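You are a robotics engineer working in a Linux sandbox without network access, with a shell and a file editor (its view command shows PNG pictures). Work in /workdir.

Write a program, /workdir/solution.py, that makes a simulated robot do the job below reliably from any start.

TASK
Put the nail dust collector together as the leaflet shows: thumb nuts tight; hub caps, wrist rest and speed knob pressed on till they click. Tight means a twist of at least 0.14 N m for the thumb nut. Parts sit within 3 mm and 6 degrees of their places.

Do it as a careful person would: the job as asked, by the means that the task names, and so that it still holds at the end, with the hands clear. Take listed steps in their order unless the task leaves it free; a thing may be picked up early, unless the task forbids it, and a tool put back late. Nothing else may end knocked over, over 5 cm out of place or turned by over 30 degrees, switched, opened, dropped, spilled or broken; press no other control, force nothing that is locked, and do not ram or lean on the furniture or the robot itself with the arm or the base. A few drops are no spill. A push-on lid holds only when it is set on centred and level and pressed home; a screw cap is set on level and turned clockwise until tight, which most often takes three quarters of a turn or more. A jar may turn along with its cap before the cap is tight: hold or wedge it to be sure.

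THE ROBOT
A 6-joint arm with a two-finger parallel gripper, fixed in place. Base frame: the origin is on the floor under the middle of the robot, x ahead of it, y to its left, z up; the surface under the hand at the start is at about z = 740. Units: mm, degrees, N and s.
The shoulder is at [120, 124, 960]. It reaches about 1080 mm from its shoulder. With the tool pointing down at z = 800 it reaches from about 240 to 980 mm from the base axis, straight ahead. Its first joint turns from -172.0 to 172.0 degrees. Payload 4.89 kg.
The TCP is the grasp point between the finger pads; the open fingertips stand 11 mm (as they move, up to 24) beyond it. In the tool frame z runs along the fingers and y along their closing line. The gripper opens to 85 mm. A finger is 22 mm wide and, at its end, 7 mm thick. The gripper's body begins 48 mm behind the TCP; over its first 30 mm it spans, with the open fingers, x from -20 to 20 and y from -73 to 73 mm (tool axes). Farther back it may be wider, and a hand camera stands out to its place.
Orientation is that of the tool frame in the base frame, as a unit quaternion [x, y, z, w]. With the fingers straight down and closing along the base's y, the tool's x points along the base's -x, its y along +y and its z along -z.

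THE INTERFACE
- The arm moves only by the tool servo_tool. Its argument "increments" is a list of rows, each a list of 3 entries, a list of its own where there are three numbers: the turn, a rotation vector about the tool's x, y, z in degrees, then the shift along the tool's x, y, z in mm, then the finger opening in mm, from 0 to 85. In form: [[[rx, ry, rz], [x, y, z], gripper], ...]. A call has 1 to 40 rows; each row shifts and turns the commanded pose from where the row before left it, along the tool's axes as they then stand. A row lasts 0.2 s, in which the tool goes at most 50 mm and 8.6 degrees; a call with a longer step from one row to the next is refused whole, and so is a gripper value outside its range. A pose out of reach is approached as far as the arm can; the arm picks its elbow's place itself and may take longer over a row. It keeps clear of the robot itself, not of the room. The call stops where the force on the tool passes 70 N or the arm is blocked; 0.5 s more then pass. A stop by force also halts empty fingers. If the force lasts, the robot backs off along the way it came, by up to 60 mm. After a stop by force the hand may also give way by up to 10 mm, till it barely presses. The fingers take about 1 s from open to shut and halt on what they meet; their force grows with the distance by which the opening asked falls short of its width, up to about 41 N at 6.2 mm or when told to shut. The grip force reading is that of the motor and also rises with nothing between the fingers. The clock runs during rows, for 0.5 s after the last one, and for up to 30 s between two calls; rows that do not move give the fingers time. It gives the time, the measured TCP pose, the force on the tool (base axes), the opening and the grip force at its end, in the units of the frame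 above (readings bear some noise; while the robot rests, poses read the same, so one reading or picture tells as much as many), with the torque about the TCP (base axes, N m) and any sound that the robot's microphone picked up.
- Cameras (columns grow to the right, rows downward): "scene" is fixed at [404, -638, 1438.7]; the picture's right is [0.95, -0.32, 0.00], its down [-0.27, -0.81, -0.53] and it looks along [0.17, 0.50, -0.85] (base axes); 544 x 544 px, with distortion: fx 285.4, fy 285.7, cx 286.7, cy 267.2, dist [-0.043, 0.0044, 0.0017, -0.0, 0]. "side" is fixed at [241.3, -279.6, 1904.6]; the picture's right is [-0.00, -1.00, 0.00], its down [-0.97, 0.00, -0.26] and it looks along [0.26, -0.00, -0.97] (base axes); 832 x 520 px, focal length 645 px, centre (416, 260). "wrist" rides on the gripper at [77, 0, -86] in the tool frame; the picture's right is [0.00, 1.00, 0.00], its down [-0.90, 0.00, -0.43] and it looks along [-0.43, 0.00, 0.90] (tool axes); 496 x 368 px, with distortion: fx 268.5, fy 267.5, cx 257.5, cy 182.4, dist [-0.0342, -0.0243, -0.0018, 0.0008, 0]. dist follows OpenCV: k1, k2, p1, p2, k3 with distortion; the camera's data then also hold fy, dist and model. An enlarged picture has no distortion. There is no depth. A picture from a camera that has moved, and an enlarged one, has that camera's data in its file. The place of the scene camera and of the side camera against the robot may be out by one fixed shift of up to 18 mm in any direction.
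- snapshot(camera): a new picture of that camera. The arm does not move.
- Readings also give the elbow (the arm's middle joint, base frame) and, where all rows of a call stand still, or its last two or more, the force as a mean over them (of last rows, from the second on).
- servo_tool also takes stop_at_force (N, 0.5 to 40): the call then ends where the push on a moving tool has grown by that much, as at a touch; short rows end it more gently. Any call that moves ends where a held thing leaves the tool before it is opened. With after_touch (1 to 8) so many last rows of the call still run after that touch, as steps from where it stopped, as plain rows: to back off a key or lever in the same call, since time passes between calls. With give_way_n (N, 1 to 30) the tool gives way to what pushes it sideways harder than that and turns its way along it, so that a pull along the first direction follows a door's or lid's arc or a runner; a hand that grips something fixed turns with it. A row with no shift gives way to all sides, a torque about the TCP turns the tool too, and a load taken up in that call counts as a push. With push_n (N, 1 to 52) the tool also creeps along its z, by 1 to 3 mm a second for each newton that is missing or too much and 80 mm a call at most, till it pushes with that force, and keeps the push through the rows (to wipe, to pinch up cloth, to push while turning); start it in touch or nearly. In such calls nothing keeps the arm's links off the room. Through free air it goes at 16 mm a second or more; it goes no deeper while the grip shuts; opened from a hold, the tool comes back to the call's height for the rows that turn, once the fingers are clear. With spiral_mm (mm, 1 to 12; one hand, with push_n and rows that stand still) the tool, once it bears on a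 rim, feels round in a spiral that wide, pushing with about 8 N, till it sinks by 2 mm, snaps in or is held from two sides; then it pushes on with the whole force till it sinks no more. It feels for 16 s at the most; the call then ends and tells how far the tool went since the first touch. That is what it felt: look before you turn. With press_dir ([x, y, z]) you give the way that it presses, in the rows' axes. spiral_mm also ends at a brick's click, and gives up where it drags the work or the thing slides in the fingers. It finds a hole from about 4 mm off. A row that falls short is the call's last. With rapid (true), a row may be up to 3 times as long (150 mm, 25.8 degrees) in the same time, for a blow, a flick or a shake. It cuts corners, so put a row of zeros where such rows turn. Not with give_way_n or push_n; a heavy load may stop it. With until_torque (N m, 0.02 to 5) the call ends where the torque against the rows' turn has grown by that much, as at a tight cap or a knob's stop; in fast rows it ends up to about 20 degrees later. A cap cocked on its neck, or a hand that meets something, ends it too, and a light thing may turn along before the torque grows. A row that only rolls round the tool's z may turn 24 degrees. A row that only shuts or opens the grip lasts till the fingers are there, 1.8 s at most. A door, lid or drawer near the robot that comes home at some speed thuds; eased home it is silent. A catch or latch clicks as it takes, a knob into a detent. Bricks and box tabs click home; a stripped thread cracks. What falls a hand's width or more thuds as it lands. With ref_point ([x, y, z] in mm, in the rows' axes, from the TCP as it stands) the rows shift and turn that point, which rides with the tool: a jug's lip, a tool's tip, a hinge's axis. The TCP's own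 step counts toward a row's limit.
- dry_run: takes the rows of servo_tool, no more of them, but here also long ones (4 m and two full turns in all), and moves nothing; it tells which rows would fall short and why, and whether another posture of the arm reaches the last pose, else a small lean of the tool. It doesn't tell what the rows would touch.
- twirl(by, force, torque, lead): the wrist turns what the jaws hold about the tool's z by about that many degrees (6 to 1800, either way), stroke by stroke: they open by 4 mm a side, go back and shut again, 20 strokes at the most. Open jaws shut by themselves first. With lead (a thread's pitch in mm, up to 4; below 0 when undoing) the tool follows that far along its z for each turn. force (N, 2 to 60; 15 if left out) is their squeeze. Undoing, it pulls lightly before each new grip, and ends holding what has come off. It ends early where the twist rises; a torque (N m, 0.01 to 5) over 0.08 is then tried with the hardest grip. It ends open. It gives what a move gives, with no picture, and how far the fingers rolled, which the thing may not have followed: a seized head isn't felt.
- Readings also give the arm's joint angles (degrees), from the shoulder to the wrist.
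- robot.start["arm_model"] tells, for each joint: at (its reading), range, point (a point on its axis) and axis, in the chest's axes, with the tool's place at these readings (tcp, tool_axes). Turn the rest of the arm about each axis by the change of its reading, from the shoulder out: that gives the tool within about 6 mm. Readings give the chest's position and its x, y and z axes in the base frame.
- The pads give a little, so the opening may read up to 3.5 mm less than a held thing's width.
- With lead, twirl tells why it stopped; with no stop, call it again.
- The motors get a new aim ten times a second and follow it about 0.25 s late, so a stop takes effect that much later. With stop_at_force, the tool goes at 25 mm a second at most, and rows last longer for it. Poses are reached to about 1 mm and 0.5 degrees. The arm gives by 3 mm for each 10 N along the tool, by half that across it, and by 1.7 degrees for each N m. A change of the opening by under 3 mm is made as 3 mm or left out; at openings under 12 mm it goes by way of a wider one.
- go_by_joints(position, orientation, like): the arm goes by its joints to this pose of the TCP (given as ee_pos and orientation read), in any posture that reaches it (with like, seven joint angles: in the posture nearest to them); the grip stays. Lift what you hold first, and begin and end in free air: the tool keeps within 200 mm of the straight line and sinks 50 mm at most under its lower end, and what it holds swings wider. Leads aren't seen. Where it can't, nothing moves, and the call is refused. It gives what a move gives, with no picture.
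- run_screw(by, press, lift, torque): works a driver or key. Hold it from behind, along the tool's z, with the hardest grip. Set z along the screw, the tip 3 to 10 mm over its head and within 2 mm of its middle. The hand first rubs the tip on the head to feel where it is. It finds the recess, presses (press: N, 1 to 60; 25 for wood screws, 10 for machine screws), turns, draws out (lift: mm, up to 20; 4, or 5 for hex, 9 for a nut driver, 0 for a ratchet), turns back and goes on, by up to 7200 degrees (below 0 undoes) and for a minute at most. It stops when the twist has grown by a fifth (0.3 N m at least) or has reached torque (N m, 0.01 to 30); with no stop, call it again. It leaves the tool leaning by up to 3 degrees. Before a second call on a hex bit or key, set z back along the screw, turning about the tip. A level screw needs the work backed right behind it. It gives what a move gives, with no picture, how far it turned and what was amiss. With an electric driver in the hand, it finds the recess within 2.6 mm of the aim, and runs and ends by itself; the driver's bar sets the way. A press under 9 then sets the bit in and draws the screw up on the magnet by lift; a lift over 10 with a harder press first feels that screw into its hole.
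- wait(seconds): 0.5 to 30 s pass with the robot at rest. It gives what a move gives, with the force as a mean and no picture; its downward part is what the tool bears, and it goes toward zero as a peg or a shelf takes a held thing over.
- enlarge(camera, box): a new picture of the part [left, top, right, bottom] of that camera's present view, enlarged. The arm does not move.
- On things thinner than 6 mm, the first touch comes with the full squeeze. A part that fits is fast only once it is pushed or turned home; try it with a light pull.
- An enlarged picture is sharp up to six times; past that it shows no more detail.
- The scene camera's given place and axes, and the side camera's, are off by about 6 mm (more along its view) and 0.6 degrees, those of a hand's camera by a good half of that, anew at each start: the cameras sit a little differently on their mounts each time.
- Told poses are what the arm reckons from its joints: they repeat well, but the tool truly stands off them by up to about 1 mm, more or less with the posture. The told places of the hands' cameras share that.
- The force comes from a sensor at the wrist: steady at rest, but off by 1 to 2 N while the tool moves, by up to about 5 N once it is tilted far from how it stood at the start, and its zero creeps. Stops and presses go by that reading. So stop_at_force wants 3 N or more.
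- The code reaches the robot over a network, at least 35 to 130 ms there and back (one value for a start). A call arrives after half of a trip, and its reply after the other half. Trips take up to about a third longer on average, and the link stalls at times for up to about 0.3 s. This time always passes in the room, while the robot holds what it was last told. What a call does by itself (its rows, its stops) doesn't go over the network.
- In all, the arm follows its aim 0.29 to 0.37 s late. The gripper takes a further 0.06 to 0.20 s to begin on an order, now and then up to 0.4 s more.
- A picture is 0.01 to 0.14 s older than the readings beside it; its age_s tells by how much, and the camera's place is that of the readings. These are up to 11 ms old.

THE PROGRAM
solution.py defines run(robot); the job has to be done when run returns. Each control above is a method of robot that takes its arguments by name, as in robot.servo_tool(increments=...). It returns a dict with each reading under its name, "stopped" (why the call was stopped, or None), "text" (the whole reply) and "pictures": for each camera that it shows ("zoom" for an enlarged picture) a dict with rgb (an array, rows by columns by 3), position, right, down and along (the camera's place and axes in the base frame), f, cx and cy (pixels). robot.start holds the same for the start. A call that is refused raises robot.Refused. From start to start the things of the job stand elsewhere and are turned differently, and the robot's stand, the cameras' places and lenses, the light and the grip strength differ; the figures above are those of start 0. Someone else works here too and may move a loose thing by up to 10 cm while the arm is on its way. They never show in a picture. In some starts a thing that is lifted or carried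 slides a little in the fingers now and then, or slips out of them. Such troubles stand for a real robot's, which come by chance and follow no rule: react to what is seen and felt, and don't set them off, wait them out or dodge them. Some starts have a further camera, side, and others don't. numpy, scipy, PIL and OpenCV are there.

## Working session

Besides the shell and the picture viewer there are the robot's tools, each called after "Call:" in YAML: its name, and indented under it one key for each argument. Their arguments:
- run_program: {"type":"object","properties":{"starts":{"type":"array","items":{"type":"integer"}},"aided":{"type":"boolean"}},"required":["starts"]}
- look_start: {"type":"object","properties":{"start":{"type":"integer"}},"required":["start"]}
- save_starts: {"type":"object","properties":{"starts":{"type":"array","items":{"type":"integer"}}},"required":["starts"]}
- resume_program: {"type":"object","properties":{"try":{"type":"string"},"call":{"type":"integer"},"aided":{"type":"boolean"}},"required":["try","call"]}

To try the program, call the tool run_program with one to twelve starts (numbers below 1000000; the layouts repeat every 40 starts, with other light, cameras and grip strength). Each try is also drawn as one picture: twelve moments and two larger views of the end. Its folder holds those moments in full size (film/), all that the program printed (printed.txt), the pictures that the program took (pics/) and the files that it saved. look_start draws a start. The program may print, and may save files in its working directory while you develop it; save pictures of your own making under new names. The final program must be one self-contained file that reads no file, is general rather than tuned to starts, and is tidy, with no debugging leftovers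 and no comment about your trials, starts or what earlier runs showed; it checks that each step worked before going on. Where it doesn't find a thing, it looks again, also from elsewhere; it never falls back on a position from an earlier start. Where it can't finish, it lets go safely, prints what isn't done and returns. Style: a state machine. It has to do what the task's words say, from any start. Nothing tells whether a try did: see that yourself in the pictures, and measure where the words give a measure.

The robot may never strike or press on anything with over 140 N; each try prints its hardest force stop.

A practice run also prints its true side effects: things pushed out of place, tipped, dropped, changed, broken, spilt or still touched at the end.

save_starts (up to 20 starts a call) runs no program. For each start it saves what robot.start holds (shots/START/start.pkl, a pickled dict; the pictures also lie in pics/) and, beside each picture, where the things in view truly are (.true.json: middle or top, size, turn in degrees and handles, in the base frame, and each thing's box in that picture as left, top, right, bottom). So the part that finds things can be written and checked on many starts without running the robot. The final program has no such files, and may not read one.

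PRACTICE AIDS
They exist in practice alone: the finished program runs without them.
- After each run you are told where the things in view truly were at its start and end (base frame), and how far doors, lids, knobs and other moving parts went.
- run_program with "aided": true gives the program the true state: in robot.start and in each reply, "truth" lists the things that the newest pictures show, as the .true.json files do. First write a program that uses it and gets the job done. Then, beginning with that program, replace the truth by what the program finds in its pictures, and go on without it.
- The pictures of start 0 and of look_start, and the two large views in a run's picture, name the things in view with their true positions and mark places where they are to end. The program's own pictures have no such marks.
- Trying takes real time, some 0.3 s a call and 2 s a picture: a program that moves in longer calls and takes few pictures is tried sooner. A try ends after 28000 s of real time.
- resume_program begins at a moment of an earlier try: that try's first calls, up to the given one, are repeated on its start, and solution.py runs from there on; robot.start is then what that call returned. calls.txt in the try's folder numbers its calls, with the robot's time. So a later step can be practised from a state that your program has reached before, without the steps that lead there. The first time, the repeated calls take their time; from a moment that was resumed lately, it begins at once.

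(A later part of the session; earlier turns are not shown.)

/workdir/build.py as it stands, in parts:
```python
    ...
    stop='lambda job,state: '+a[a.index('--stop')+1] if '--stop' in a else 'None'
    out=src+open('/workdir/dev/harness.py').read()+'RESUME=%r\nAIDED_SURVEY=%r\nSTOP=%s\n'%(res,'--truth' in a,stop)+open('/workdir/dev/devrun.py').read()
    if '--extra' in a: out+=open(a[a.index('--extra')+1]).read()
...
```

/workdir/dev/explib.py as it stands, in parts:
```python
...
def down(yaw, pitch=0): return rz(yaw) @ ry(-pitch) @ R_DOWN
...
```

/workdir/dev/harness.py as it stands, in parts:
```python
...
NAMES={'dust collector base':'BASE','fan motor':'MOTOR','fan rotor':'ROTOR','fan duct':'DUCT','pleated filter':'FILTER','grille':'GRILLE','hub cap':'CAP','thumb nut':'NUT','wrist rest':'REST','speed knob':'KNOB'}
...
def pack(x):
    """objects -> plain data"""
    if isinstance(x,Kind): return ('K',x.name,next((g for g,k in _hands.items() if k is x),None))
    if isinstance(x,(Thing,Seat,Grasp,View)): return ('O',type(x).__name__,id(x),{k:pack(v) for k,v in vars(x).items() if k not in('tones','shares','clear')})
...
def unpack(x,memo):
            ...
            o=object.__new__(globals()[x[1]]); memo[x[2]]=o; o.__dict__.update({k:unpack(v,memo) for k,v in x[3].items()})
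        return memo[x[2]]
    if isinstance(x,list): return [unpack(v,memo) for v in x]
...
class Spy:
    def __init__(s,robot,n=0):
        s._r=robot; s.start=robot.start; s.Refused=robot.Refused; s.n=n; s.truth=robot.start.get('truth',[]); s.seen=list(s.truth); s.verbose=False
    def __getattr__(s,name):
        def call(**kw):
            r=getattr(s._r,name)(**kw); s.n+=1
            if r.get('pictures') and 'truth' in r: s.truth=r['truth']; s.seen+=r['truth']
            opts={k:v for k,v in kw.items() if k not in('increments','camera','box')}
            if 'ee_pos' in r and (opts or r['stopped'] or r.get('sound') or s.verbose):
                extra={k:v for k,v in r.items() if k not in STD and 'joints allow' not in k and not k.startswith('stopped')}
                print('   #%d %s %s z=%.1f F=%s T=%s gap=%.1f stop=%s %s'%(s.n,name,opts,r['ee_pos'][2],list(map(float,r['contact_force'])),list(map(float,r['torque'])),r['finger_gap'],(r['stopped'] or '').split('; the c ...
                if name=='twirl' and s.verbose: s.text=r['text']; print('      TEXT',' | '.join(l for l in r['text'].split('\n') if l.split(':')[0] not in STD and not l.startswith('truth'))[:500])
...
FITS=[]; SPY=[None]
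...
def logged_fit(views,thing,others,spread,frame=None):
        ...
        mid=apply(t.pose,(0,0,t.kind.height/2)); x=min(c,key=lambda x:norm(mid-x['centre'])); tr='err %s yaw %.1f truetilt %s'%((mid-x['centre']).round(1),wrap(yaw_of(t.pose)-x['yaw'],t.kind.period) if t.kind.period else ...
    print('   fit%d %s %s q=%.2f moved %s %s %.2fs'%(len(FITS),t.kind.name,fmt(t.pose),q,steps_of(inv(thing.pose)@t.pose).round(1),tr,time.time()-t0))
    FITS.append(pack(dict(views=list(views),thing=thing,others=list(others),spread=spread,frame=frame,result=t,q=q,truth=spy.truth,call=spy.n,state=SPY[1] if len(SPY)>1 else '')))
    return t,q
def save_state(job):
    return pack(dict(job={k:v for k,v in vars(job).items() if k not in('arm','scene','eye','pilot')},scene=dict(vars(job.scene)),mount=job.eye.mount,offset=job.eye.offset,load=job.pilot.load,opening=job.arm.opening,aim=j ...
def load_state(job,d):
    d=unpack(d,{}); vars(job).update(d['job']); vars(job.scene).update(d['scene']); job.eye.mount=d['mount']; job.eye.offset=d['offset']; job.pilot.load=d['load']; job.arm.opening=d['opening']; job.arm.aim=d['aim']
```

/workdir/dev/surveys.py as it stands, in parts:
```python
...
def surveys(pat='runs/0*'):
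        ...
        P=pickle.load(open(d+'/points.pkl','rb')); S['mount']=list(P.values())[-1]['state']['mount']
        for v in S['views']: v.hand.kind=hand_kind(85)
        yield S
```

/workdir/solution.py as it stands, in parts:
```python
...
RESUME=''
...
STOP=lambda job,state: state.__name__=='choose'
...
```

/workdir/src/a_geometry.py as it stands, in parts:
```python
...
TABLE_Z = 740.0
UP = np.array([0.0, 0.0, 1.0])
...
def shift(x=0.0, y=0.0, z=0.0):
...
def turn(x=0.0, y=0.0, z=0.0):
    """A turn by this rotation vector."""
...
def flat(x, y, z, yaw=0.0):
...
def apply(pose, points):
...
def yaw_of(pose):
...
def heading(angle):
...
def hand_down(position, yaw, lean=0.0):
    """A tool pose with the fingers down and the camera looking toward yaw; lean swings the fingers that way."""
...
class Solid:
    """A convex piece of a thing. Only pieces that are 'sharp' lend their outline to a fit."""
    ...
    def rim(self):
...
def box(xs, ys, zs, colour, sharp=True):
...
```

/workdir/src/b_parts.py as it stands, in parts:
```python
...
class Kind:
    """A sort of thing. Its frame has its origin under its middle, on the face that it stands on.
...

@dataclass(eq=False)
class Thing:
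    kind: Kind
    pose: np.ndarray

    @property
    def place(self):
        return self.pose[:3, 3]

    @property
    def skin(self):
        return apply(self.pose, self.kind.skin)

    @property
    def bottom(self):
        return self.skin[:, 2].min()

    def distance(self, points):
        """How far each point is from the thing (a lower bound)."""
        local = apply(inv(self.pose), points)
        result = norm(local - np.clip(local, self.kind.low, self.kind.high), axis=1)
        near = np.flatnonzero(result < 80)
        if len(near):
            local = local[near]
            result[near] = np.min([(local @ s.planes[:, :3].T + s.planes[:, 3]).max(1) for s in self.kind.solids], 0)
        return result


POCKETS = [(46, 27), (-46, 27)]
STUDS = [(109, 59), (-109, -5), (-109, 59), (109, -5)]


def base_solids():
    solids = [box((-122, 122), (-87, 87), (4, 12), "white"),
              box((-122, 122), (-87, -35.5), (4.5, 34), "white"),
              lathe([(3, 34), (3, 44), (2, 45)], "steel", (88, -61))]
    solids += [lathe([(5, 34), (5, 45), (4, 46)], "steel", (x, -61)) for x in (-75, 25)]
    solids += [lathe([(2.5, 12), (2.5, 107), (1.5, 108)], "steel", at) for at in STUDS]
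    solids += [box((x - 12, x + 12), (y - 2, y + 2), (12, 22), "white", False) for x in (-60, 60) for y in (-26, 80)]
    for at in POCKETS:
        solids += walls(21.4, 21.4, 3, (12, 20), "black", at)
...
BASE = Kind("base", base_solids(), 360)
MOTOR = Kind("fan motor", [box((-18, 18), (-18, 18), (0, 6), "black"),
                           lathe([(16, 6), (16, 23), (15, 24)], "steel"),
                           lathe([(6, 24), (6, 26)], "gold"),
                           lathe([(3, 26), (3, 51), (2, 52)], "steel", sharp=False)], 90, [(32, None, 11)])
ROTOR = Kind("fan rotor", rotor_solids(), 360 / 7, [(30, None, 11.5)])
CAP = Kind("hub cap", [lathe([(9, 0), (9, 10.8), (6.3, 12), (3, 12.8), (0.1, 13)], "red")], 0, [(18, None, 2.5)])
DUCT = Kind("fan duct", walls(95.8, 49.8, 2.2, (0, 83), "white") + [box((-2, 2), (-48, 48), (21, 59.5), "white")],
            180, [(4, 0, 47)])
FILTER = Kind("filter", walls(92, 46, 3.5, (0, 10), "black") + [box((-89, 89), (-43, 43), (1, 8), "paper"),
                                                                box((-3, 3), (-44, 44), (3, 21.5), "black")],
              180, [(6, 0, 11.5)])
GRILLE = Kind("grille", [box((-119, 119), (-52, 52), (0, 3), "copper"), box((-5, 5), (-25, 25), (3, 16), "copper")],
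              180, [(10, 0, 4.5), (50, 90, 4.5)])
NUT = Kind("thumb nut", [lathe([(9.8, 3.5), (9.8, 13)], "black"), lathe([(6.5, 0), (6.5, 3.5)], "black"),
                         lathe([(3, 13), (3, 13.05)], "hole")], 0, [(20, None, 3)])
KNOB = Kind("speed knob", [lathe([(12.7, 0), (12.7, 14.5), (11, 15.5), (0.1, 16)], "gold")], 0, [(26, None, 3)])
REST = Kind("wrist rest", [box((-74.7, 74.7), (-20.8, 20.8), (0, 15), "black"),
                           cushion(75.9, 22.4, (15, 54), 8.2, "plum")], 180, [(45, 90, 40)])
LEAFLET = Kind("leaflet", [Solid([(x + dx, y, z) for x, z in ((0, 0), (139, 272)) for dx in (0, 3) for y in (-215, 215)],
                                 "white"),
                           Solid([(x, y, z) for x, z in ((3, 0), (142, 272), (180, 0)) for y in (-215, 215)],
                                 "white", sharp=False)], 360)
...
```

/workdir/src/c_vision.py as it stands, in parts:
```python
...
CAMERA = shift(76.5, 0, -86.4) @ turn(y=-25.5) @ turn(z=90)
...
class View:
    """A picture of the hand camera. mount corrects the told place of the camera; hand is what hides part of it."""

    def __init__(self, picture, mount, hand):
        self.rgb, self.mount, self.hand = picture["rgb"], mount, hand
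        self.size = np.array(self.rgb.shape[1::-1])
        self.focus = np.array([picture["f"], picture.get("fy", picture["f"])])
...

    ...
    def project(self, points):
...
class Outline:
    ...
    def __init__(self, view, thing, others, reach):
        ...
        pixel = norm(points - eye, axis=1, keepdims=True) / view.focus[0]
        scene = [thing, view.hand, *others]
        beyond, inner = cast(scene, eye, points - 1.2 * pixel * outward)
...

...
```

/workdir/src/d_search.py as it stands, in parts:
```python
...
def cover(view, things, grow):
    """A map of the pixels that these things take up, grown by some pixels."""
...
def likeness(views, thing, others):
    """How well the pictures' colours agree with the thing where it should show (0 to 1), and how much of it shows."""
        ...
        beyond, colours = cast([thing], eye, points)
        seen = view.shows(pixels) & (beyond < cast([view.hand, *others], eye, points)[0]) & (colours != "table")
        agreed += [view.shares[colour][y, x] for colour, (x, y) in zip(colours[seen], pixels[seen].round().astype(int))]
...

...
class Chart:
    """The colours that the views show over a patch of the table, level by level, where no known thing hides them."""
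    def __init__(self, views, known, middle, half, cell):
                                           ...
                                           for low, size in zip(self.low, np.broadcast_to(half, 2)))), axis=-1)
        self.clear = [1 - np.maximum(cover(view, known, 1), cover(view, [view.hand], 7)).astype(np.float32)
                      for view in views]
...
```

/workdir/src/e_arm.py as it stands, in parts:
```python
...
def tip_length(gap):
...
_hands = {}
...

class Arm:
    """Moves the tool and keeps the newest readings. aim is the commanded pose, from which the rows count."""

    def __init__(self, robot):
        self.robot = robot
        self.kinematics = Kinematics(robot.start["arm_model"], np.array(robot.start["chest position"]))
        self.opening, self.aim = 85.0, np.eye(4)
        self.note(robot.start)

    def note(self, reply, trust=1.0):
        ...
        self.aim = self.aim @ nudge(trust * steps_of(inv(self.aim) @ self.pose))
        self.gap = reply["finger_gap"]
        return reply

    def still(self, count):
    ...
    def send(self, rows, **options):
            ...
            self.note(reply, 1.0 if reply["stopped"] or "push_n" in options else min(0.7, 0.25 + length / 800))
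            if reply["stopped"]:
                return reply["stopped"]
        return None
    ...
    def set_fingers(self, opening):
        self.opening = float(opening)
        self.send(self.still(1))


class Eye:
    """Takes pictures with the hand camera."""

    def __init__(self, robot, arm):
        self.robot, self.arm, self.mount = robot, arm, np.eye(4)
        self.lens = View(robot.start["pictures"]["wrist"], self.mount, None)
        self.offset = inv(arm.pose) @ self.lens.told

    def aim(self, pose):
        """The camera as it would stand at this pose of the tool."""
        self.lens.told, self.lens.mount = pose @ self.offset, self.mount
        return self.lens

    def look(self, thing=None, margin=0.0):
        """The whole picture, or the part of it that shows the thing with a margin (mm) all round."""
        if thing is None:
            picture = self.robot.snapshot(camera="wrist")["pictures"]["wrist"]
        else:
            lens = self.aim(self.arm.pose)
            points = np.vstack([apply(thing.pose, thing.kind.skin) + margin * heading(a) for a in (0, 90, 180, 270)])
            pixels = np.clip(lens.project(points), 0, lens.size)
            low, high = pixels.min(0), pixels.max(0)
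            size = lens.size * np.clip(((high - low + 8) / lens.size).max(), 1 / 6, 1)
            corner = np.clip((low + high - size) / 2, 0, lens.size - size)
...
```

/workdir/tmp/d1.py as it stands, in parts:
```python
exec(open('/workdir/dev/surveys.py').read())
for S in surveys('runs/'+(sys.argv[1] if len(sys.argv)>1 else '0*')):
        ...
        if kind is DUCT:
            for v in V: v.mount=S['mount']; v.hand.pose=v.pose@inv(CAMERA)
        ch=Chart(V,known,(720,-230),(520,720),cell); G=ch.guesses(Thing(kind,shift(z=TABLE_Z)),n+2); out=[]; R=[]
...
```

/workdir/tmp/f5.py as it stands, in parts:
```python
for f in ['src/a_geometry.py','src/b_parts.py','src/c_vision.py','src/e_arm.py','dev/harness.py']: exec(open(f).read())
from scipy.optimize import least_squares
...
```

View /workdir/tmp/a.png

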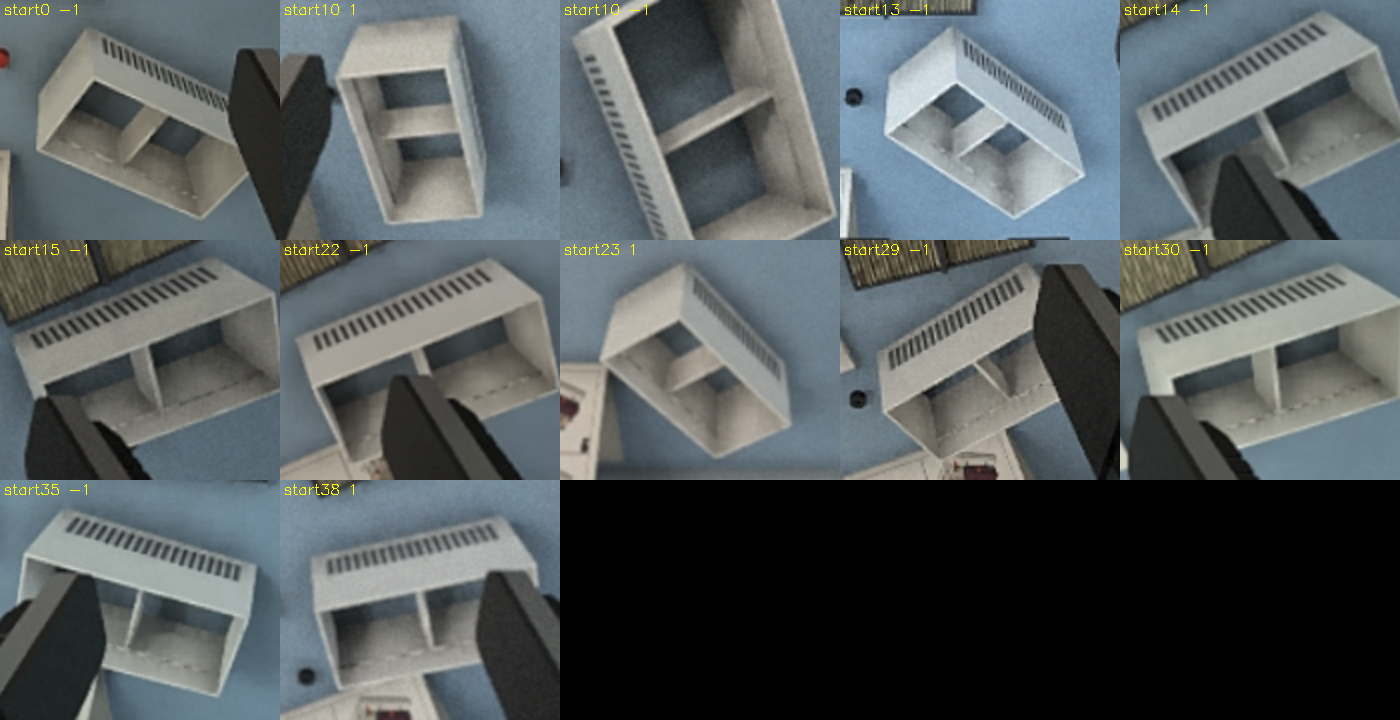

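```bash
cd /workdir && python3 - <<'E'
import re
def edit(f,*pairs):
    s=open(f).read()
    for a,b in pairs:
        assert a in s,(f,a)
        s=s.replace(a,b)
    open(f,'w').write(s)
edit('src/c_vision.py',
('''    """A picture of the hand camera. mount corrects the told place of the camera; hand is what hides part of it."""

    def __init__(self, picture, mount, hand):
        self.rgb, self.mount, self.hand = picture["rgb"], mount, hand
''','''    """A picture of the hand camera. mount corrects the told place of the camera; hiding lists what is in the way."""

    def __init__(self, picture, mount, hiding=()):
        self.rgb, self.mount, self.hiding = picture["rgb"], mount, list(hiding)
'''),('scene = [thing, view.hand, *others]','scene = [thing, *view.hiding, *others]'))
edit('src/d_search.py',('[view.hand, *others]','[*view.hiding, *others]'),('cover(view, [view.hand], 7)','cover(view, view.hiding, 7)'))
edit('dev/harness.py',("        return memo[x[2]]","            if x[1]=='View' and 'hand' in vars(o): o.hiding=[Thing(o.hand.kind,o.told@inv(CAMERA))]\n        return memo[x[2]]"))
edit('dev/surveys.py',("        for v in S['views']: v.hand.kind=hand_kind(85)\n",""))
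edit('tmp/d1.py',("; v.hand.pose=v.pose@inv(CAMERA)",""))
s=open('src/e_arm.py').read()
a=s.index('class Eye:')
s=s[:a]+'''class Eye:
    """Takes pictures with the hand camera."""

    def __init__(self, robot, arm):
        self.robot, self.arm, self.mount = robot, arm, np.eye(4)
        self.lens = View(robot.start["pictures"]["wrist"], self.mount)

    def look(self, things=(), margin=0.0):
        """The whole picture, or the part of it that shows the things with a margin (mm) all round."""
        if things:
            lens = self.lens
            lens.told, lens.mount = self.arm.pose @ CAMERA, self.mount
            points = np.vstack([thing.skin + margin * heading(a) for thing in things for a in (0, 90, 180, 270)])
            pixels = np.clip(lens.project(points), 0, lens.size)
            low, high = pixels.min(0), pixels.max(0)
            size = lens.size * np.clip(((high - low + 8) / lens.size).max(), 1 / 6, 1)
            corner = np.clip((low + high - size) / 2, 0, lens.size - size)
            reply = self.robot.enlarge(camera="wrist", box=[int(v) for v in (*corner, *(corner + size))])
        else:
            reply = self.robot.snapshot(camera="wrist")
        hand = Thing(hand_kind(self.arm.gap), self.arm.pose)
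        return View(reply["pictures"]["zoom" if things else "wrist"], self.mount, [hand])
'''
open('src/e_arm.py','w').write(s)
edit('src/e_arm.py',
('''    """Moves the tool and keeps the newest readings. aim is the commanded pose, from which the rows count."""
''','''    """Moves the tool and keeps the newest readings.

    aim is the commanded pose, from which the rows count; load is the part in the hand, in the tool frame.
    """
'''),
('''        self.opening, self.aim = 85.0, np.eye(4)
        self.note(robot.start)
''','''        self.opening, self.aim, self.load, self.heard = 85.0, np.eye(4), None, ""
        self.note(robot.start)

    @property
    def held(self):
        return Thing(self.load.kind, self.pose @ self.load.pose)

    @property
    def is_gripping(self):
        return self.gap > self.opening + (3.5 if self.opening else 2)
'''),
('''        self.gap = reply["finger_gap"]
''','''        self.gap = reply["finger_gap"]
        self.heard += str(reply.get("heard", ""))
'''),
('''            if reply["stopped"]:
                return''','''            if self.load and ("left the tool" in str(reply["stopped"]) or not self.is_gripping):
                raise Slip(f"the {self.load.kind.name} slipped out of the fingers")
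            if reply["stopped"]:
                return'''),
('''class Arm:''','''class Slip(Trouble):
    """The fingers have lost their part."""


class Arm:'''),
('''        self.send(self.still(1))
''','''        self.send(self.still(1))

    def push(self, force, **options):
        self.send(self.still(10), push_n=force, **options)

    def twirl(self, angle):
        """Screws a nut down by this angle at most; returns how far it went and whether it is tight."""
        reply = self.note(self.robot.twirl(by=angle, force=20, torque=NUT_TORQUE, lead=NUT_PITCH))
        self.opening = self.gap
        return abs(reply["fingers rolled"]), "torque asked" in str(reply["stopped"])
'''))
edit('src/b_parts.py',
('''POCKETS = [''','''NUT_PITCH, NUT_TORQUE = 0.8, 0.2
POCKETS = ['''),
('''

@dataclass(eq=False)
class Seat:''','''WALL = Kind("wall", [box((185, 300), (-900, 900), (0, 700), "table", False)], 360)
PARTS = (DUCT, GRILLE, FILTER, REST, ROTOR, MOTOR, KNOB, CAP, NUT)


@dataclass(eq=False)
class Seat:'''))
s=open('src/b_parts.py').read()
a=s.index('@dataclass(eq=False)\nclass Seat:')
s=s[:a]+'''@dataclass(eq=False)
class Seat:
    """Where a part belongs, in the frame of the base. The other figures are heights of the part over that place.

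    hover: from here it goes straight down. guide: here it meets what guides it. entered: below this it is in.
    """
    kind: Kind
    pose: np.ndarray
    hover: float
    guide: float
    entered: float = 1.5
    joint: str = "loose"


def leaflet_steps():
    return ([Seat(MOTOR, shift(*at, 12), 45, 8) for at in POCKETS]
            + [Seat(ROTOR, shift(*at, 38), 75, 26) for at in POCKETS]
            + [Seat(CAP, shift(*at, 56), 40, 8, 4.5, "click") for at in POCKETS]
            + [Seat(DUCT, shift(0, 27, 12), 115, 10),
               Seat(FILTER, shift(0, 27, 72.5), 70, 22.5),
               Seat(GRILLE, shift(0, 27, 95), 60, 13)]
            + [Seat(NUT, shift(*at, 98), 40, 10, 6.5, "thread") for at in STUDS]
            + [Seat(KNOB, shift(88, -61, 34), 40, 11, 6, "click"),
               Seat(REST, shift(-25, -61, 34), 90, 12, 7, "click")])


class Scene:
    """What is known to stand on the table. surface holds points at which the table is known to be."""

    def __init__(self):
        self.base = self.leaflet = None
        self.loose, self.filled, self.surface = [], [], []

    def on_base(self, seat):
        return Thing(seat.kind, self.base.pose @ seat.pose)

    def assembly(self):
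        """The base and all that is on it, as one kind of thing."""
        return Kind(BASE.name, BASE.solids + [Solid(apply(seat.pose, solid.points), solid.colour, solid.sharp)
                                              for seat in self.filled for solid in seat.kind.solids], 360)

    def things(self, but=None):
        things = [self.leaflet, Thing(WALL, self.leaflet.pose)] if self.leaflet else []
        things += [self.base, *map(self.on_base, self.filled)] if self.base else []
        return [thing for thing in things + self.loose
                if not (but and thing.kind is but.kind and norm(thing.place - but.place) < 5)]
'''
open('src/b_parts.py','w').write(s)
E
cat > src/f_pilot.py <<'E'


@dataclass(eq=False)
class Grasp:
    pose: np.ndarray
    width: float
    opening: float
    lean: float
    approach: float

    @property
    def above(self):
        return self.pose @ shift(z=-self.approach)


class Pilot:
    """Finds clear ways for the arm, and poses for the hand."""

    def __init__(self, arm, scene):
        self.arm, self.scene = arm, scene

    def room(self, pose, things, gap=None, load=None):
        solution = self.arm.kinematics.solve(pose)
        if solution is None:
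            return -math.inf
        return clearance(pose, self.arm.gap if gap is None else gap, solution[1], things, load)

    def roll(self, pose):
        """How far the wrist has to roll to get to this pose."""
        solution = self.arm.kinematics.solve(pose)
        return abs(solution[0][5] - self.arm.reply["joint angles"][6]) if solution else 360

    def corners(self, goal):
        """Ways to the goal as lists of corners: straight, else over the top, else drawn in toward the robot too."""
        yield [goal]
        ends = (self.arm.aim, goal)
        top = max(pose[2, 3] for pose in ends)
        for inward in (0, 40, 120, 250):
            for height in np.arange(top, max(top + 1, TABLE_Z + 440), 35):
                way = []
                for pose in ends:
                    radius, bearing = self.arm.kinematics.polar(pose[:3, 3])
                    back = min(inward, max(0, radius - 450)) * heading(bearing)
                    way.append(shift(*(UP * (height - pose[2, 3]) - back)) @ pose)
                yield way + [goal]

    def travel(self, goal):
        arm, things = self.arm, self.scene.things()
        ends = (arm.aim, goal)
        least = [self.room(pose, things, load=arm.load) for pose in ends]

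        def is_clear(pose):
            needed = min(15, *(room - 1 + 0.2 * norm(pose[:2, 3] - end[:2, 3]) for room, end in zip(least, ends)))
            room = self.room(pose, things, load=arm.load)
            return room > -math.inf and room >= needed

        for way in self.corners(goal) if least[1] > -math.inf else ():
            legs = [arm.between(a, b, 22 if arm.load else 32) for a, b in zip([ends[0], *way], way)]
            if all(is_clear(pose) for leg in legs for pose in leg[::-1]):
                poses = [pose for leg in legs for pose in (*leg, leg[-1])]
                stopped = arm.send(arm.rows(poses) + arm.still(1))
                if stopped:
                    raise Trouble(f"the arm was stopped on its way ({stopped})")
                return
        raise Trouble("there is no clear way for the arm")

    def rise(self, height):
        """Goes up by this much; where the arm is at full stretch, toward the robot too."""
        pose, kinematics = self.arm.pose, self.arm.kinematics
        inward = -heading(kinematics.polar(pose[:3, 3])[1])
        goals = [shift(*(height * UP + back * inward)) @ pose for back in (0, 3, 6, 12, 25, 50, 100)]
        self.arm.slide(next((goal for goal in goals if kinematics.solve(goal)), goals[0]), stride=max(5, height / 6))

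    def grasps(self, part, lean):
        """All grasps of the part with the fingers leaning this much from its axis, either way."""
        for width, closing, height in part.kind.grips:
            yaws = range(0, 360, 15) if closing is None else (closing + 90, closing + 270)
            for yaw, sign in itertools.product(yaws, (1, -1) if lean else (1,)):
                toward_corner = min(6, 0.4 * lean)
                touch = UP * (height + (11 - toward_corner) * math.sin(math.radians(lean)))
                pose = hand_down(touch, yaw, sign * lean) @ shift(x=-sign * toward_corner, z=-tip_length(width))
                yield part.pose @ pose, width

    def best_grasp(self, part, suits):
        """The most upright clear grasp; suits(load, width) tells whether the part can be fitted, held that way."""
        things = self.scene.things(but=part)
        for lean, spare in itertools.product((0, 8, 15, 22, 30, 37, 44, 50, 56), (18, 10)):
            options = []
            for pose, width in self.grasps(part, lean):
                grasp = Grasp(pose, width, max(14, width + spare), lean, part.kind.height + 12)
                farther = shift(*4 * heading(self.arm.kinematics.polar(pose[:3, 3])[1])) @ pose
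                if self.arm.kinematics.solve(farther) and (not lean or self.room(pose, [part], grasp.opening) > 0.5):
                    room = min(self.room(p, things, grasp.opening) for p in (pose, grasp.above, shift(z=25) @ pose))
                    if room > 2.5:
                        options.append((min(room, 12) - self.roll(pose) / 60, grasp))
            for _, grasp in sorted(options, key=lambda option: -option[0]):
                if lean or suits(Thing(part.kind, inv(grasp.pose) @ part.pose), grasp.width):
                    return grasp
        raise Trouble(f"the {part.kind.name} can't be reached")

    def best_setting(self, target, load, width):
        """The load's pose at the target, turned so that the hand has most room; None if it has none."""
        things, options = self.scene.things(), []
        for yaw in np.arange(0, 359, load.kind.period if load.kind.period >= 90 else 15):
            pose = target @ turn(z=yaw)
            tool = pose @ inv(load.pose)
            room = min(self.room(shift(z=z) @ tool, things, width + 6) for z in (0, 40, 120))
            if room > -5:
                options.append((min(room, 12) - self.roll(tool) / 60, pose))
        return max(options, key=lambda option: option[0])[1] if options else None

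    def free_spot(self, width):
        """A pose for the load on a clear part of the table, well within reach."""
        load, things = self.arm.load, self.scene.things()
        table = ConvexHull(np.vstack(self.scene.surface)[:, :2]).equations
        start = self.arm.held.pose
        level = turn(z=yaw_of(start))
        spots = [np.array([x, y, TABLE_Z]) for x in range(300, 900, 25) for y in range(-800, 400, 25)]
        spots = [spot for spot in spots if 480 < self.arm.kinematics.polar(spot)[0] < 860
                 and (table[:, :2] @ spot[:2] + table[:, 2]).max() < 0]
        spots.sort(key=lambda spot: norm(spot - start[:3, 3]))
        for margin, spot, yaw in itertools.product((30, 12), spots, (0, 30, -30, 60, -60, 90, -90)):
            pose = shift(*spot) @ turn(z=yaw) @ level
            outline = apply(pose, load.kind.skin)
            if ((outline[:, :2] @ table[:, :2].T + table[:, 2]).max() < 0
                    and all(thing.distance(outline).min() > margin for thing in things)
                    and all(self.room(shift(z=z) @ pose @ inv(load.pose), things, width + 12) > 8 for z in (0, 40))):
                return pose
        raise Trouble(f"there is no room to set the {load.kind.name} down")


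class Scout:
    """Looks round, and finds things in what it saw."""

    ROUNDS = (((430, 0, 0), (770, 0, 0), (770, -23, 0), (770, -46, 0), (560, -55, 0), (430, -28, 0)),
              ((600, -70, 60), (800, -50, 100), (800, -20, 165), (800, 10, -110), (600, 20, -60), (560, -20, -165)))
    HEIGHT = TABLE_Z + 370
    TABLE = ((720, -230), (520, 720))

    def __init__(self, eye, pilot):
        self.eye, self.pilot, self.arm, self.scene = eye, pilot, pilot.arm, pilot.scene

    def scan(self, poses, things=()):
        views = []
        for pose in poses:
            if self.pilot.room(pose, self.scene.things(), load=self.arm.load) > 15:
                self.pilot.travel(pose)
                views.append(self.eye.look(things, 15))
                views[-1].hiding += [self.arm.held] if self.arm.load else []
        return views

    def overview(self, number):
        """Views of the whole table; the second round is from other sides."""
        root = self.arm.kinematics.root * (1, 1, 0)
        return self.scan(hand_down(root + radius * heading(bearing) + self.HEIGHT * UP, bearing + yaw)
                         for radius, bearing, yaw in self.ROUNDS[number])

    def circle(self, place, things=()):
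        """Views of one place from all the sides that the arm can get to."""
        radius, bearing = self.arm.kinematics.polar(place)
        sides = ((0, 15), (75, 0), (150, -10), (0, -25), (-85, 0), (-170, -10))
        poses = []
        for yaw, lean in sides if radius < 800 else ((0, 15), (45, 15), (90, 0), (0, -10), (-45, 15), (-90, 0)):
            pose = hand_down((0, 0, 0), bearing + yaw, lean)
            camera = pose @ CAMERA
            pose[:3, 3] = place - max(0, radius - 850) * heading(bearing) - 290 * camera[:3, 2] - camera[:3, 3]
            poses.append(pose)
        return self.scan(poses, things)

    def spot(self, kind, views, patch, least=0.15):
        """The likeliest unknown thing of this kind that stands on this patch (middle, half size) of the table."""
        known, cell = self.scene.things(), np.clip(kind.radius / 35 + 2.7, 3, 8)
        chart = Chart(views, known, *patch, cell)
        spread = (2 * cell + 3, 2 * cell + 3, 0, 0, 0, min(kind.period / 2, np.clip(600 / kind.radius, 4, 30)))
        best = None
        for score, pose in chart.guesses(Thing(kind, shift(z=TABLE_Z)), 3):
            for yaw in (0, 180) if kind.name == BASE.name else (0,):
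                thing, quality = fit(views, Thing(kind, pose @ turn(z=yaw)), known, spread)
                merit = score * quality * likeness(views, thing, known)[0]
                if merit > least:
                    least, best = merit, thing
        return best

    def take_stock(self, seats, views, patch):
        """Adds the loose parts that the seats still lack; tells whether all are known now."""
        complete = True
        for kind in PARTS:
            for _ in range(sum(seat.kind is kind for seat in seats) - sum(p.kind is kind for p in self.scene.loose)):
                part = self.spot(kind, views, patch)
                if not part:
                    complete = False
                    break
                self.scene.loose.append(part)
                self.scene.surface.append(part.skin)
        return complete
E
cat > src/g_job.py <<'E'


# ---------------------------------------------------------------- the job

class Job:
    """The state machine. Each state does one step, checks it and returns the next state."""

    MOST_SETBACKS = 24
    RUN_DOWN = 1500

    def __init__(self, robot):
        self.robot, self.arm, self.scene = robot, Arm(robot), Scene()
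        self.eye, self.pilot = Eye(robot, self.arm), Pilot(self.arm, self.scene)
        self.scout = Scout(self.eye, self.pilot)
        self.todo, self.slack, self.views = leaflet_steps(), [], []
        self.part = self.grasp = self.setting = self.whereabouts = None
        self.setbacks = self.tries = 0

    @property
    def seat(self):
        return self.todo[0]

    def step(self, state):
        try:
            return state()
        except (Trouble, self.robot.Refused) as trouble:
            print(f"{state.__name__}: {trouble}")
            if self.arm.load:
                self.whereabouts = self.arm.held.place
            if isinstance(trouble, Slip):
                self.arm.load = None
            self.setbacks += 1
            if self.setbacks > self.MOST_SETBACKS + 1:
                return self.report
            return self.recover if self.setbacks <= self.MOST_SETBACKS else self.give_up

    # ---- finding things

    def survey(self):
        """Finds the leaflet's stand and the base."""
        scene, scout = self.scene, self.scout
        self.arm.set_fingers(85)
        self.pilot.rise(scout.HEIGHT - self.arm.pose[2, 3])
        scene.base, self.views = None, []
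        for number in (0, 1):
            self.views += scout.overview(number)
            scene.leaflet = scene.leaflet or scout.spot(LEAFLET, self.views, scout.TABLE, 0.07)
            scene.base = scout.spot(BASE, self.views, scout.TABLE) if scene.leaflet else None
            if scene.base:
                return self.calibrate
        raise Trouble("the base isn't to be seen")

    def calibrate(self):
        """Views the base from several sides, which tells both its place and how the camera sits."""
        scene = self.scene
        views = self.scout.circle(scene.base.place + 20 * UP, [scene.base])
        others = scene.things(but=scene.base)
        base, scene.base = fit(views, scene.base, others, (12, 12, 0, 0, 0, 5))[0], None
        mount, base, quality = calibrate(views, base, others)
        if quality < 0.6:
            raise Trouble("the base isn't where it was seen")
        self.eye.mount, scene.base = mount, base
        for view in self.views:
            view.mount = mount
        scene.surface.append(base.skin)
        return self.inventory

    def inventory(self):
        """Finds the loose parts."""
        scout = self.scout
        if not scout.take_stock(self.todo, self.views, scout.TABLE):
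            scout.take_stock(self.todo, self.views + scout.overview(1), scout.TABLE)
        return self.choose

    def search(self):
        """Looks afresh round the place where the part was last known to be, then over the whole table."""
        scene, scout, views = self.scene, self.scout, []
        self.arm.set_fingers(85)
        if self.whereabouts is not None:
            place = np.r_[self.whereabouts[:2], TABLE_Z + 20]
            views = scout.circle(place)
            scene.loose = [part for part in scene.loose if norm(part.place - place) > 130]
            if scout.take_stock(self.todo, views, (place, 260)):
                return self.choose
        for number in (0, 1):
            views += scout.overview(number)
            scene.loose = []
            if scout.take_stock(self.todo, views, scout.TABLE):
                break
        if not any(part.kind is self.seat.kind for part in scene.loose):
            raise Trouble(f"the {self.seat.kind.name} isn't to be seen")
        return self.choose

    def find_base(self):
        """Finds the base anew, after it has been moved."""
        scene, scout, old = self.scene, self.scout, self.scene.base
        assembly = scene.assembly()
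        self.pilot.rise(max(0, TABLE_Z + 250 - self.arm.pose[2, 3]))
        views = scout.circle(old.place + 100 * UP)
        scene.base = None
        found = scout.spot(assembly, views, (old.place, 280))
        scene.base = Thing(BASE, found.pose) if found else old
        if not found:
            raise Trouble("the base isn't to be seen")
        return self.carry if self.arm.load else self.choose

    def refit_base(self, views, others=()):
        """Corrects the pose of the base; tells whether it still is about where it was."""
        scene = self.scene
        for spread in ((3, 3, 0, 0, 0, 1.5), (12, 12, 0, 0, 0, 6)):
            base, quality = fit(views, scene.base, [*scene.things(but=scene.base), *others], spread)
            if quality > 0.5:
                scene.base = base
                return True
        return False

    # ---- taking a part

    def choose(self):
        """Takes the leaflet's next step."""
        if self.slack and self.seat.kind is not NUT:
            return self.tighten
        if not self.todo:
            return self.finish
        parts = [part for part in self.scene.loose if part.kind is self.seat.kind]
        if not parts:
            return self.search
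        self.part = min(parts, key=lambda part: self.arm.kinematics.polar(part.place)[0])
        return self.locate

    def suits(self, load, width):
        return self.pilot.best_setting(self.scene.on_base(self.seat).pose, load, width) is not None

    def stand_over(self, grasp):
        things = self.scene.things()
        stands = [shift(z=up) @ grasp.pose @ shift(z=-back) for back, up in ((100, 0), (70, 40), (40, 70), (70, 0))]
        self.pilot.travel(max(stands, key=lambda pose: min(15, self.pilot.room(pose, things))))

    def locate(self):
        """Looks at the part from close by."""
        part, kind = self.part, self.part.kind
        self.whereabouts = part.place
        grasp = self.pilot.best_grasp(part, self.suits)
        self.stand_over(grasp)
        self.arm.set_fingers(grasp.opening)
        views, others = [self.eye.look([part], 14)], self.scene.things(but=part)
        spread = (12, 12, 0, 0, 0, min(kind.period / 2, 12 if kind.radius > 45 else 45))
        found, quality = fit(views, part, others, spread, shift(*part.place))
        if quality < 0.5 or likeness(views, found, others)[0] < 0.35:
            raise Trouble(f"the {kind.name} isn't where it was seen")
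        part.pose = found.pose
        return self.pick

    def pick(self):
        arm, part = self.arm, self.part
        self.grasp = grasp = self.pilot.best_grasp(part, self.suits)
        if grasp.opening != arm.opening:
            arm.set_fingers(grasp.opening)
        self.pilot.travel(grasp.above)
        if arm.slide(grasp.pose, stride=3, stop_at_force=6):
            raise Trouble(f"the fingers met something on their way to the {part.kind.name}")
        arm.set_fingers(max(0, grasp.width - 10))
        if not arm.is_gripping or arm.gap > grasp.width + 4:
            raise Trouble(f"the fingers didn't close on the {part.kind.name}")
        between = arm.pose @ shift(y=-apply(inv(arm.pose), part.place)[1]) @ inv(arm.pose) @ part.pose
        frame = flat(*between[:3, 3], yaw_of(arm.pose))
        spread = (3, 1, 0, 0, 0, 6 if part.kind.period else 0)
        found, quality = fit([self.eye.look([part], 6)], Thing(part.kind, between), self.scene.things(but=part),
                             spread, frame)
        if quality < 0.4:
            raise Trouble(f"the {part.kind.name} doesn't sit well in the fingers")
        self.scene.loose.remove(part)
        arm.load, self.tries = Thing(part.kind, inv(arm.pose) @ found.pose), 0
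        self.pilot.rise(20)
        return self.set_down if grasp.lean else self.carry

    def set_down(self):
        """Sets the part down where it can be taken afresh with upright fingers."""
        arm = self.arm
        tool = self.pilot.free_spot(self.grasp.width) @ inv(arm.load.pose)
        self.pilot.travel(shift(z=20) @ tool)
        arm.slide(shift(z=-2) @ tool, stride=2, stop_at_force=4)
        self.part = Thing(arm.load.kind, flat(*arm.held.place[:2], TABLE_Z, yaw_of(arm.held.pose)))
        self.let_go(12)
        self.scene.loose.append(self.part)
        return self.locate

    def let_go(self, spare):
        arm = self.arm
        arm.load = None
        if arm.opening < self.grasp.width + spare:
            arm.set_fingers(max(14, self.grasp.width + spare))
        arm.slide(arm.pose @ shift(z=-self.grasp.approach), stride=8)

    # ---- fitting a part

    def tool_at(self, height):
        return self.scene.base.pose @ shift(z=height) @ self.setting @ inv(self.arm.load.pose)

    def height(self):
        """How far the held part is over its seat."""
        return self.arm.held.place[2] - TABLE_Z - self.seat.pose[2, 3]

    def carry(self):
        target = self.pilot.best_setting(self.scene.on_base(self.seat).pose, self.arm.load, self.grasp.width)
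        if target is None:
            raise Trouble(f"the hand has no room at the place of the {self.seat.kind.name}")
        self.setting = inv(self.scene.base.pose) @ target
        self.pilot.travel(self.tool_at(self.seat.hover))
        return self.align

    def refit_load(self, view):
        """Corrects the pose of the part in the hand, in which it may have slid or swung."""
        arm, held, things = self.arm, self.arm.held, self.scene.things()
        frame = arm.pose @ shift(z=tip_length(arm.gap) - 5)
        best, quality = fit([view], held, things, (0.4, 0.4, 1, 0.2, 0.3, 0.6 if held.kind.period else 0), frame)
        for spread in ((0.7, 0.7, 7, 0.3, 0.5, 1), (4, 1, 7, 1, 12, 2)):
            if quality < 0.85:
                other, better = fit([view], held, things, spread, frame)
                if better > quality + 0.1:
                    best, quality = other, better
        if quality < 0.4:
            raise Trouble(f"the {held.kind.name} has moved in the fingers")
        arm.load = Thing(held.kind, inv(arm.pose) @ best.pose)

    def align(self):
        """Finds how the part sits in the hand, and where the base is now."""
        near = self.eye.look([self.arm.held, self.scene.on_base(self.seat)], 8)
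        self.refit_load(near)
        if not self.refit_base([self.eye.look(), near], [self.arm.held]):
            self.tries += 1
            return self.find_base if self.tries < 3 else self.recover
        return self.insert

    def insert(self):
        """Lowers the part till it bears, and feels for the hole if it has come down on a rim."""
        arm, seat = self.arm, self.seat
        arm.heard = ""
        arm.slide(self.tool_at(seat.hover))
        if not arm.slide(self.tool_at(seat.guide + 5), stride=5, stop_at_force=5):
            arm.slide(self.tool_at(-3), stride=1.5, stop_at_force=5)
        if self.height() > seat.entered and seat.joint == "click":
            arm.push(10)
        if self.height() > seat.entered:
            arm.push(10, spiral_mm=4)
        if self.height() > seat.entered:
            self.refit_load(self.eye.look([arm.held], 8))
        if self.height() > seat.entered:
            self.pilot.rise(seat.hover - self.height())
            self.tries += 1
            if self.tries > 1:
                raise Trouble(f"the {seat.kind.name} doesn't go in")
            return self.align
        return {"loose": self.release, "click": self.press, "thread": self.screw}[seat.joint]

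    def press(self):
        if "snap" not in self.arm.heard:
            self.arm.push(30)
        return self.release

    def screw(self):
        """Runs the nut most of the way down; a single tight nut would lever the grille up."""
        self.arm.load, left, tight = None, self.RUN_DOWN, False
        while left > 30 and not tight:
            angle, tight = self.arm.twirl(min(left, 750))
            left -= max(angle, 100)
        return self.release

    def release(self):
        self.part = Thing(self.seat.kind, self.scene.base.pose @ self.setting)
        self.whereabouts = self.part.place
        self.let_go(8)
        return self.press_home if self.seat.joint == "click" and "snap" not in self.arm.heard else self.check

    def press_home(self):
        """Presses on top of a part that hasn't clicked yet, with shut fingers."""
        arm, part = self.arm, self.part
        arm.set_fingers(0)
        tool = shift(*(part.place + UP * (part.kind.height + tip_length(0)) - arm.pose[:3, 3])) @ arm.pose
        arm.slide(shift(z=-1) @ tool, stride=2, stop_at_force=5)
        for force in (30, 45):
            if "snap" not in arm.heard:
                arm.push(force)
        arm.slide(shift(z=25) @ tool, stride=8)
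        return self.check

    def check(self):
        """Looks whether the part sits in its place."""
        seat, part = self.seat, self.part
        views = [self.eye.look([part], 12)]
        rise = 1.5 if seat.joint == "thread" else 0
        spread = (1, 1, 1 + rise, 0.5, 0.5, 26 if part.kind is ROTOR else min(2, part.kind.period))
        found, quality = fit(views, Thing(part.kind, shift(z=rise) @ part.pose), self.scene.things(), spread)
        if quality < 0.4:
            raise Trouble(f"the {part.kind.name} doesn't sit in its place")
        seat.pose = seat.pose @ turn(z=yaw_of(inv(self.scene.base.pose) @ found.pose))
        self.scene.filled.append(self.todo.pop(0))
        self.slack += [seat] if seat.joint == "thread" else []
        self.whereabouts = None
        return self.choose

    def tighten(self):
        """Tightens the nuts crosswise, again and again till none of them gives any more."""
        arm, seat = self.arm, self.slack[0]
        self.grasp = self.pilot.best_grasp(self.scene.on_base(seat), lambda load, width: True)
        self.stand_over(self.grasp)
        if not self.refit_base([self.eye.look()]):
            return self.find_base
        self.grasp = grasp = self.pilot.best_grasp(self.scene.on_base(seat), lambda load, width: True)
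        arm.set_fingers(grasp.opening)
        self.pilot.travel(grasp.above)
        if arm.slide(shift(z=1) @ grasp.pose, stride=3, stop_at_force=6):
            raise Trouble("the fingers met something on their way to a thumb nut")
        turned, tight = 0, False
        while not tight and turned < 3000:
            angle, tight = arm.twirl(750)
            turned += max(angle, 0 if tight else 100)
        self.let_go(8)
        if not tight:
            raise Trouble("a thumb nut doesn't get tight")
        self.slack = self.slack[1:] + ([seat] if turned > 90 else [])
        return self.choose

    # ---- setbacks, and the end

    def recover(self):
        """Gets the hand clear after a step has failed."""
        arm = self.arm
        if arm.load:
            self.pilot.rise(40)
            return self.set_down
        arm.set_fingers(min(85, arm.gap + 8))
        self.pilot.rise(max(10, TABLE_Z + 200 - arm.pose[2, 3]))
        return self.search if self.scene.base else self.survey

    def give_up(self):
        if self.arm.load:
            self.pilot.rise(40)
            self.set_down()
        return self.finish

    def finish(self):
        self.pilot.rise(max(10, TABLE_Z + 300 - self.arm.pose[2, 3]))
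        return self.report

    def report(self):
        left = ["tighten a thumb nut"] * len(self.slack) + [f"fit the {seat.kind.name}" for seat in self.todo]
        print("Not done: " + ", ".join(left) if left else "The dust collector is put together.")
E
cat > src/h_run.py <<'E'


def run(robot):
    job = Job(robot)
    state = job.survey
    while state:
        state = job.step(state)
E
cat > dev/devrun.py <<'E'

def truth_line(spy,kind):
    return ['%s c=%s yaw=%s tilt=%s'%(x['name'],x['centre'],x['yaw'],x['tilt']) for x in spy.truth if NAMES.get(x['name']) and globals()[NAMES[x['name']]].name==kind.name]
def run(robot):
    global fit,print
    import builtins; log=open('log.txt','w',buffering=1); print=lambda *a: builtins.print(*a,file=log)
    fit=logged_fit
    blob=pickle.loads(zlib.decompress(base64.b64decode(RESUME))) if RESUME else None
    spy=Spy(robot,blob['call'] if blob else 0); SPY[:]=[spy,'']
    if blob: spy.start=dict(blob['start'],**{k:v for k,v in robot.start.items() if k!='pictures'}); spy.start.update(blob['readings'])
    job=Job(spy); state=job.survey
    if blob: load_state(job,blob['state']); state=getattr(job,blob['next'])
    p=robot.start if not blob else blob['start']
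    small=dict(p,pictures={'wrist':dict(p['pictures']['wrist'],rgb=np.zeros_like(p['pictures']['wrist']['rgb']))}); small.pop('truth',None); small.pop('text',None)
    points={}; t0=time.time(); job.MOST_SETBACKS=SETBACKS; searches=[]
    take=job.scout.take_stock
    def take_stock(seats,views,patch):
        before=pack(dict(views=list(views),patch=patch,scene=dict(vars(job.scene)),todo=list(seats),call=spy.n,truth=spy.seen[-150:],whereabouts=job.whereabouts))
        r=take(seats,views,patch); searches.append(before)
        print('   stock',r,len(job.scene.loose),'of',len(seats)); return r
    job.scout.take_stock=take_stock
    try:
        while state:
            SPY[1]=state.__name__
            points[spy.n,state.__name__]=dict(call=spy.n,next=state.__name__,state=save_state(job),start=small,readings={k:v for k,v in job.arm.reply.items() if k not in('truth','text','pictures')})
            print('#%d %s %s t=%.0f real=%.0f'%(spy.n,state.__name__,job.todo[0].kind.name if job.todo else '',job.arm.reply['time'],time.time()-t0), 'height %.1f'%job.height() if job.arm.load and state.__name__ in('press','screw','release') else '', 'lean %d'%job.grasp.lean if state.__name__=='set_down' else '')
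            if STOP and STOP(job,state): break
            spy.job=job
            state=job.step(state)
    except Exception: print(traceback.format_exc()); builtins.print(traceback.format_exc()[-300:])
    builtins.print('END #%d'%spy.n,SPY[1],'left',len(job.todo),'setbacks',job.setbacks)
    pickle.dump(points,open('points.pkl','wb')); pickle.dump(FITS,open('fits.pkl','wb')); pickle.dump(searches,open('searches.pkl','wb')); pickle.dump(spy.history,open('history.pkl','wb'))
E
python3 - <<'E'
def edit(f,*pairs):
    s=open(f).read()
    for a,b in pairs:
        assert a in s,(f,a)
        s=s.replace(a,b)
    open(f,'w').write(s)
edit('/workdir/dev/harness.py',
("if k not in('arm','scene','eye','pilot')},scene=dict(vars(job.scene)),mount=job.eye.mount,offset=job.eye.offset,load=job.pilot.load,","if k not in('arm','scene','eye','pilot','scout','robot','views')},scene=dict(vars(job.scene)),mount=job.eye.mount,load=job.arm.load,"),
("job.eye.offset=d['offset']; job.pilot.load=d['load']","job.arm.load=d['load']"),
("s.verbose=False","s.verbose=False; s.history=[]; s.job=None"),
("s.truth=r['truth']; s.seen+=r['truth']","s.truth=r['truth']; s.seen+=r['truth']; s.history.append((s.n,r['truth']))"),
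("r.get('sound')","r.get('heard')"),
("""                print('   #%d %s %s z=%.1f F=%s""","""                j=s.job
                if j and j.arm.load and j.todo:
                    P=shift(*r['ee_pos']); P[:3,:3]=Rotation.from_quat(r['orientation']).as_matrix(); extra['h']=round(float((P@j.arm.load.pose)[2,3]-TABLE_Z-j.seat.pose[2,3]),1)
                print('   #%d %s %s z=%.1f F=%s"""),
("if isinstance(x,Kind): return ('K',x.name,next((g for g,k in _hands.items() if k is x),None))","if isinstance(x,Kind): return ('K',x.name,next((g for g,k in _hands.items() if k is x),None))"),
("FITS.append(pack(","if SPY[1] not in('survey','inventory','search'): FITS.append(pack("),
("    print('   fit%d","    if SPY[1] not in('survey','inventory','search'): print('   fit%d"))
edit('/workdir/build.py',("AIDED_SURVEY=%r","SETBACKS=%s"),("'--truth' in a,","a[a.index('--setbacks')+1] if '--setbacks' in a else 24,"))
E
python3 build.py dev --setbacks 4 && python3 tmp/d1.py '013_start2[23]' | cut -c1-200
```

```text
built 1502 lines
013_start22
   leaflet [0.51 q0.47 l0.73 (794.1 -319.3 740.0 yaw 2.3 tilt 0.0)] X[0.45 q0.10 l0.77 (862.0 -313.0 740.0 yaw -34.9 tilt 0.0)]
   base [0.83 q0.88 l0.85 e1/0] X[0.51 q0.37 l0.67 e933/-0]
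   fan duct [0.59 q0.73 l0.86 e2/1] X[0.35 q0.30 l0.58 e63/88]
   grille [0.62 q0.99 l0.65 e1/-0] X[0.39 q0.60 l0.48 e112/-0]
   filter [0.60 q0.73 l0.71 e1/-1] X[0.41 q0.44 l0.46 e90/0]
   wrist rest [0.72 q0.73 l0.98 e1/-0] X[0.52 q0.33 l0.77 e38/-0]
   fan rotor [0.85 q0.86 l0.95 e1/0] [0.80 q0.82 l0.94 e1/1] X[0.39 q0.17 l0.63 e24/14]
   fan motor [0.57 q0.78 l0.66 e1/-1] [0.58 q0.81 l0.62 e2/-0] X[0.35 q0.26 l0.44 e841/-3]
   speed knob [0.64 q0.94 l0.81 e2/0] X[0.32 q0.00 l0.00 e601/0]
   hub cap [0.79 q1.00 l0.91 e1/0] [0.68 q1.00 l0.84 e2/0] X[0.33 q0.00 l0.00 e173/0]
   thumb nut [0.66 q0.74 l0.89 e1/0] [0.66 q0.75 l0.88 e1/0] [0.69 q0.67 l0.87 e1/0] [0.62 q0.84 l0.72 e1/0] X[0.43 q0.26 l0.87 e522/0]
   time 9.6 furthest behind leaflet edge -10
013_start23
   leaflet [0.40 q0.90 l0.77 (936.7 -365.4 740.0 yaw -0.1 tilt 0.0)] X[0.40 q0.23 l0.54 (649.7 -337.4 740.0 yaw 5.7 tilt 0.0)]
   base [0.81 q0.84 l0.85 e2/-0] X[0.50 q0.25 l0.63 e54/-0]
   fan duct [0.48 q0.72 l0.74 e1/1] X[0.34 q0.33 l0.60 e65/-89]
   grille [0.84 q1.00 l0.87 e1/-0] X[0.53 q0.54 l0.80 e68/-0]
   filter [0.61 q0.62 l0.67 e0/0] X[0.37 q0.27 l0.31 e72/0]
   wrist rest [0.66 q0.95 l0.95 e1/-1] X[0.51 q0.36 l0.62 e54/-1]
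   fan rotor [0.88 q0.85 l0.94 e0/-0] [0.84 q0.84 l0.95 e1/0] X[0.40 q0.26 l0.68 e25/-6]
   fan motor [0.58 q0.86 l0.62 e1/-0] [0.60 q0.78 l0.62 e0/1] X[0.39 q0.29 l0.13 e363/23]
   speed knob [0.61 q0.91 l0.85 e1/0] X[0.32 q0.17 l0.66 e524/0]
   hub cap [0.69 q0.97 l0.87 e1/0] [0.69 q0.94 l0.85 e0/0] X[0.34 q0.00 l0.00 e384/0]
   thumb nut [0.66 q0.76 l0.82 e1/0] [0.67 q0.66 l0.89 e1/0] [0.66 q0.67 l0.77 e1/0] [0.53 q0.80 l0.67 e1/0] X[0.45 q0.15 l0.72 e222/0]
   time 9.1 furthest behind leaflet edge 57
```

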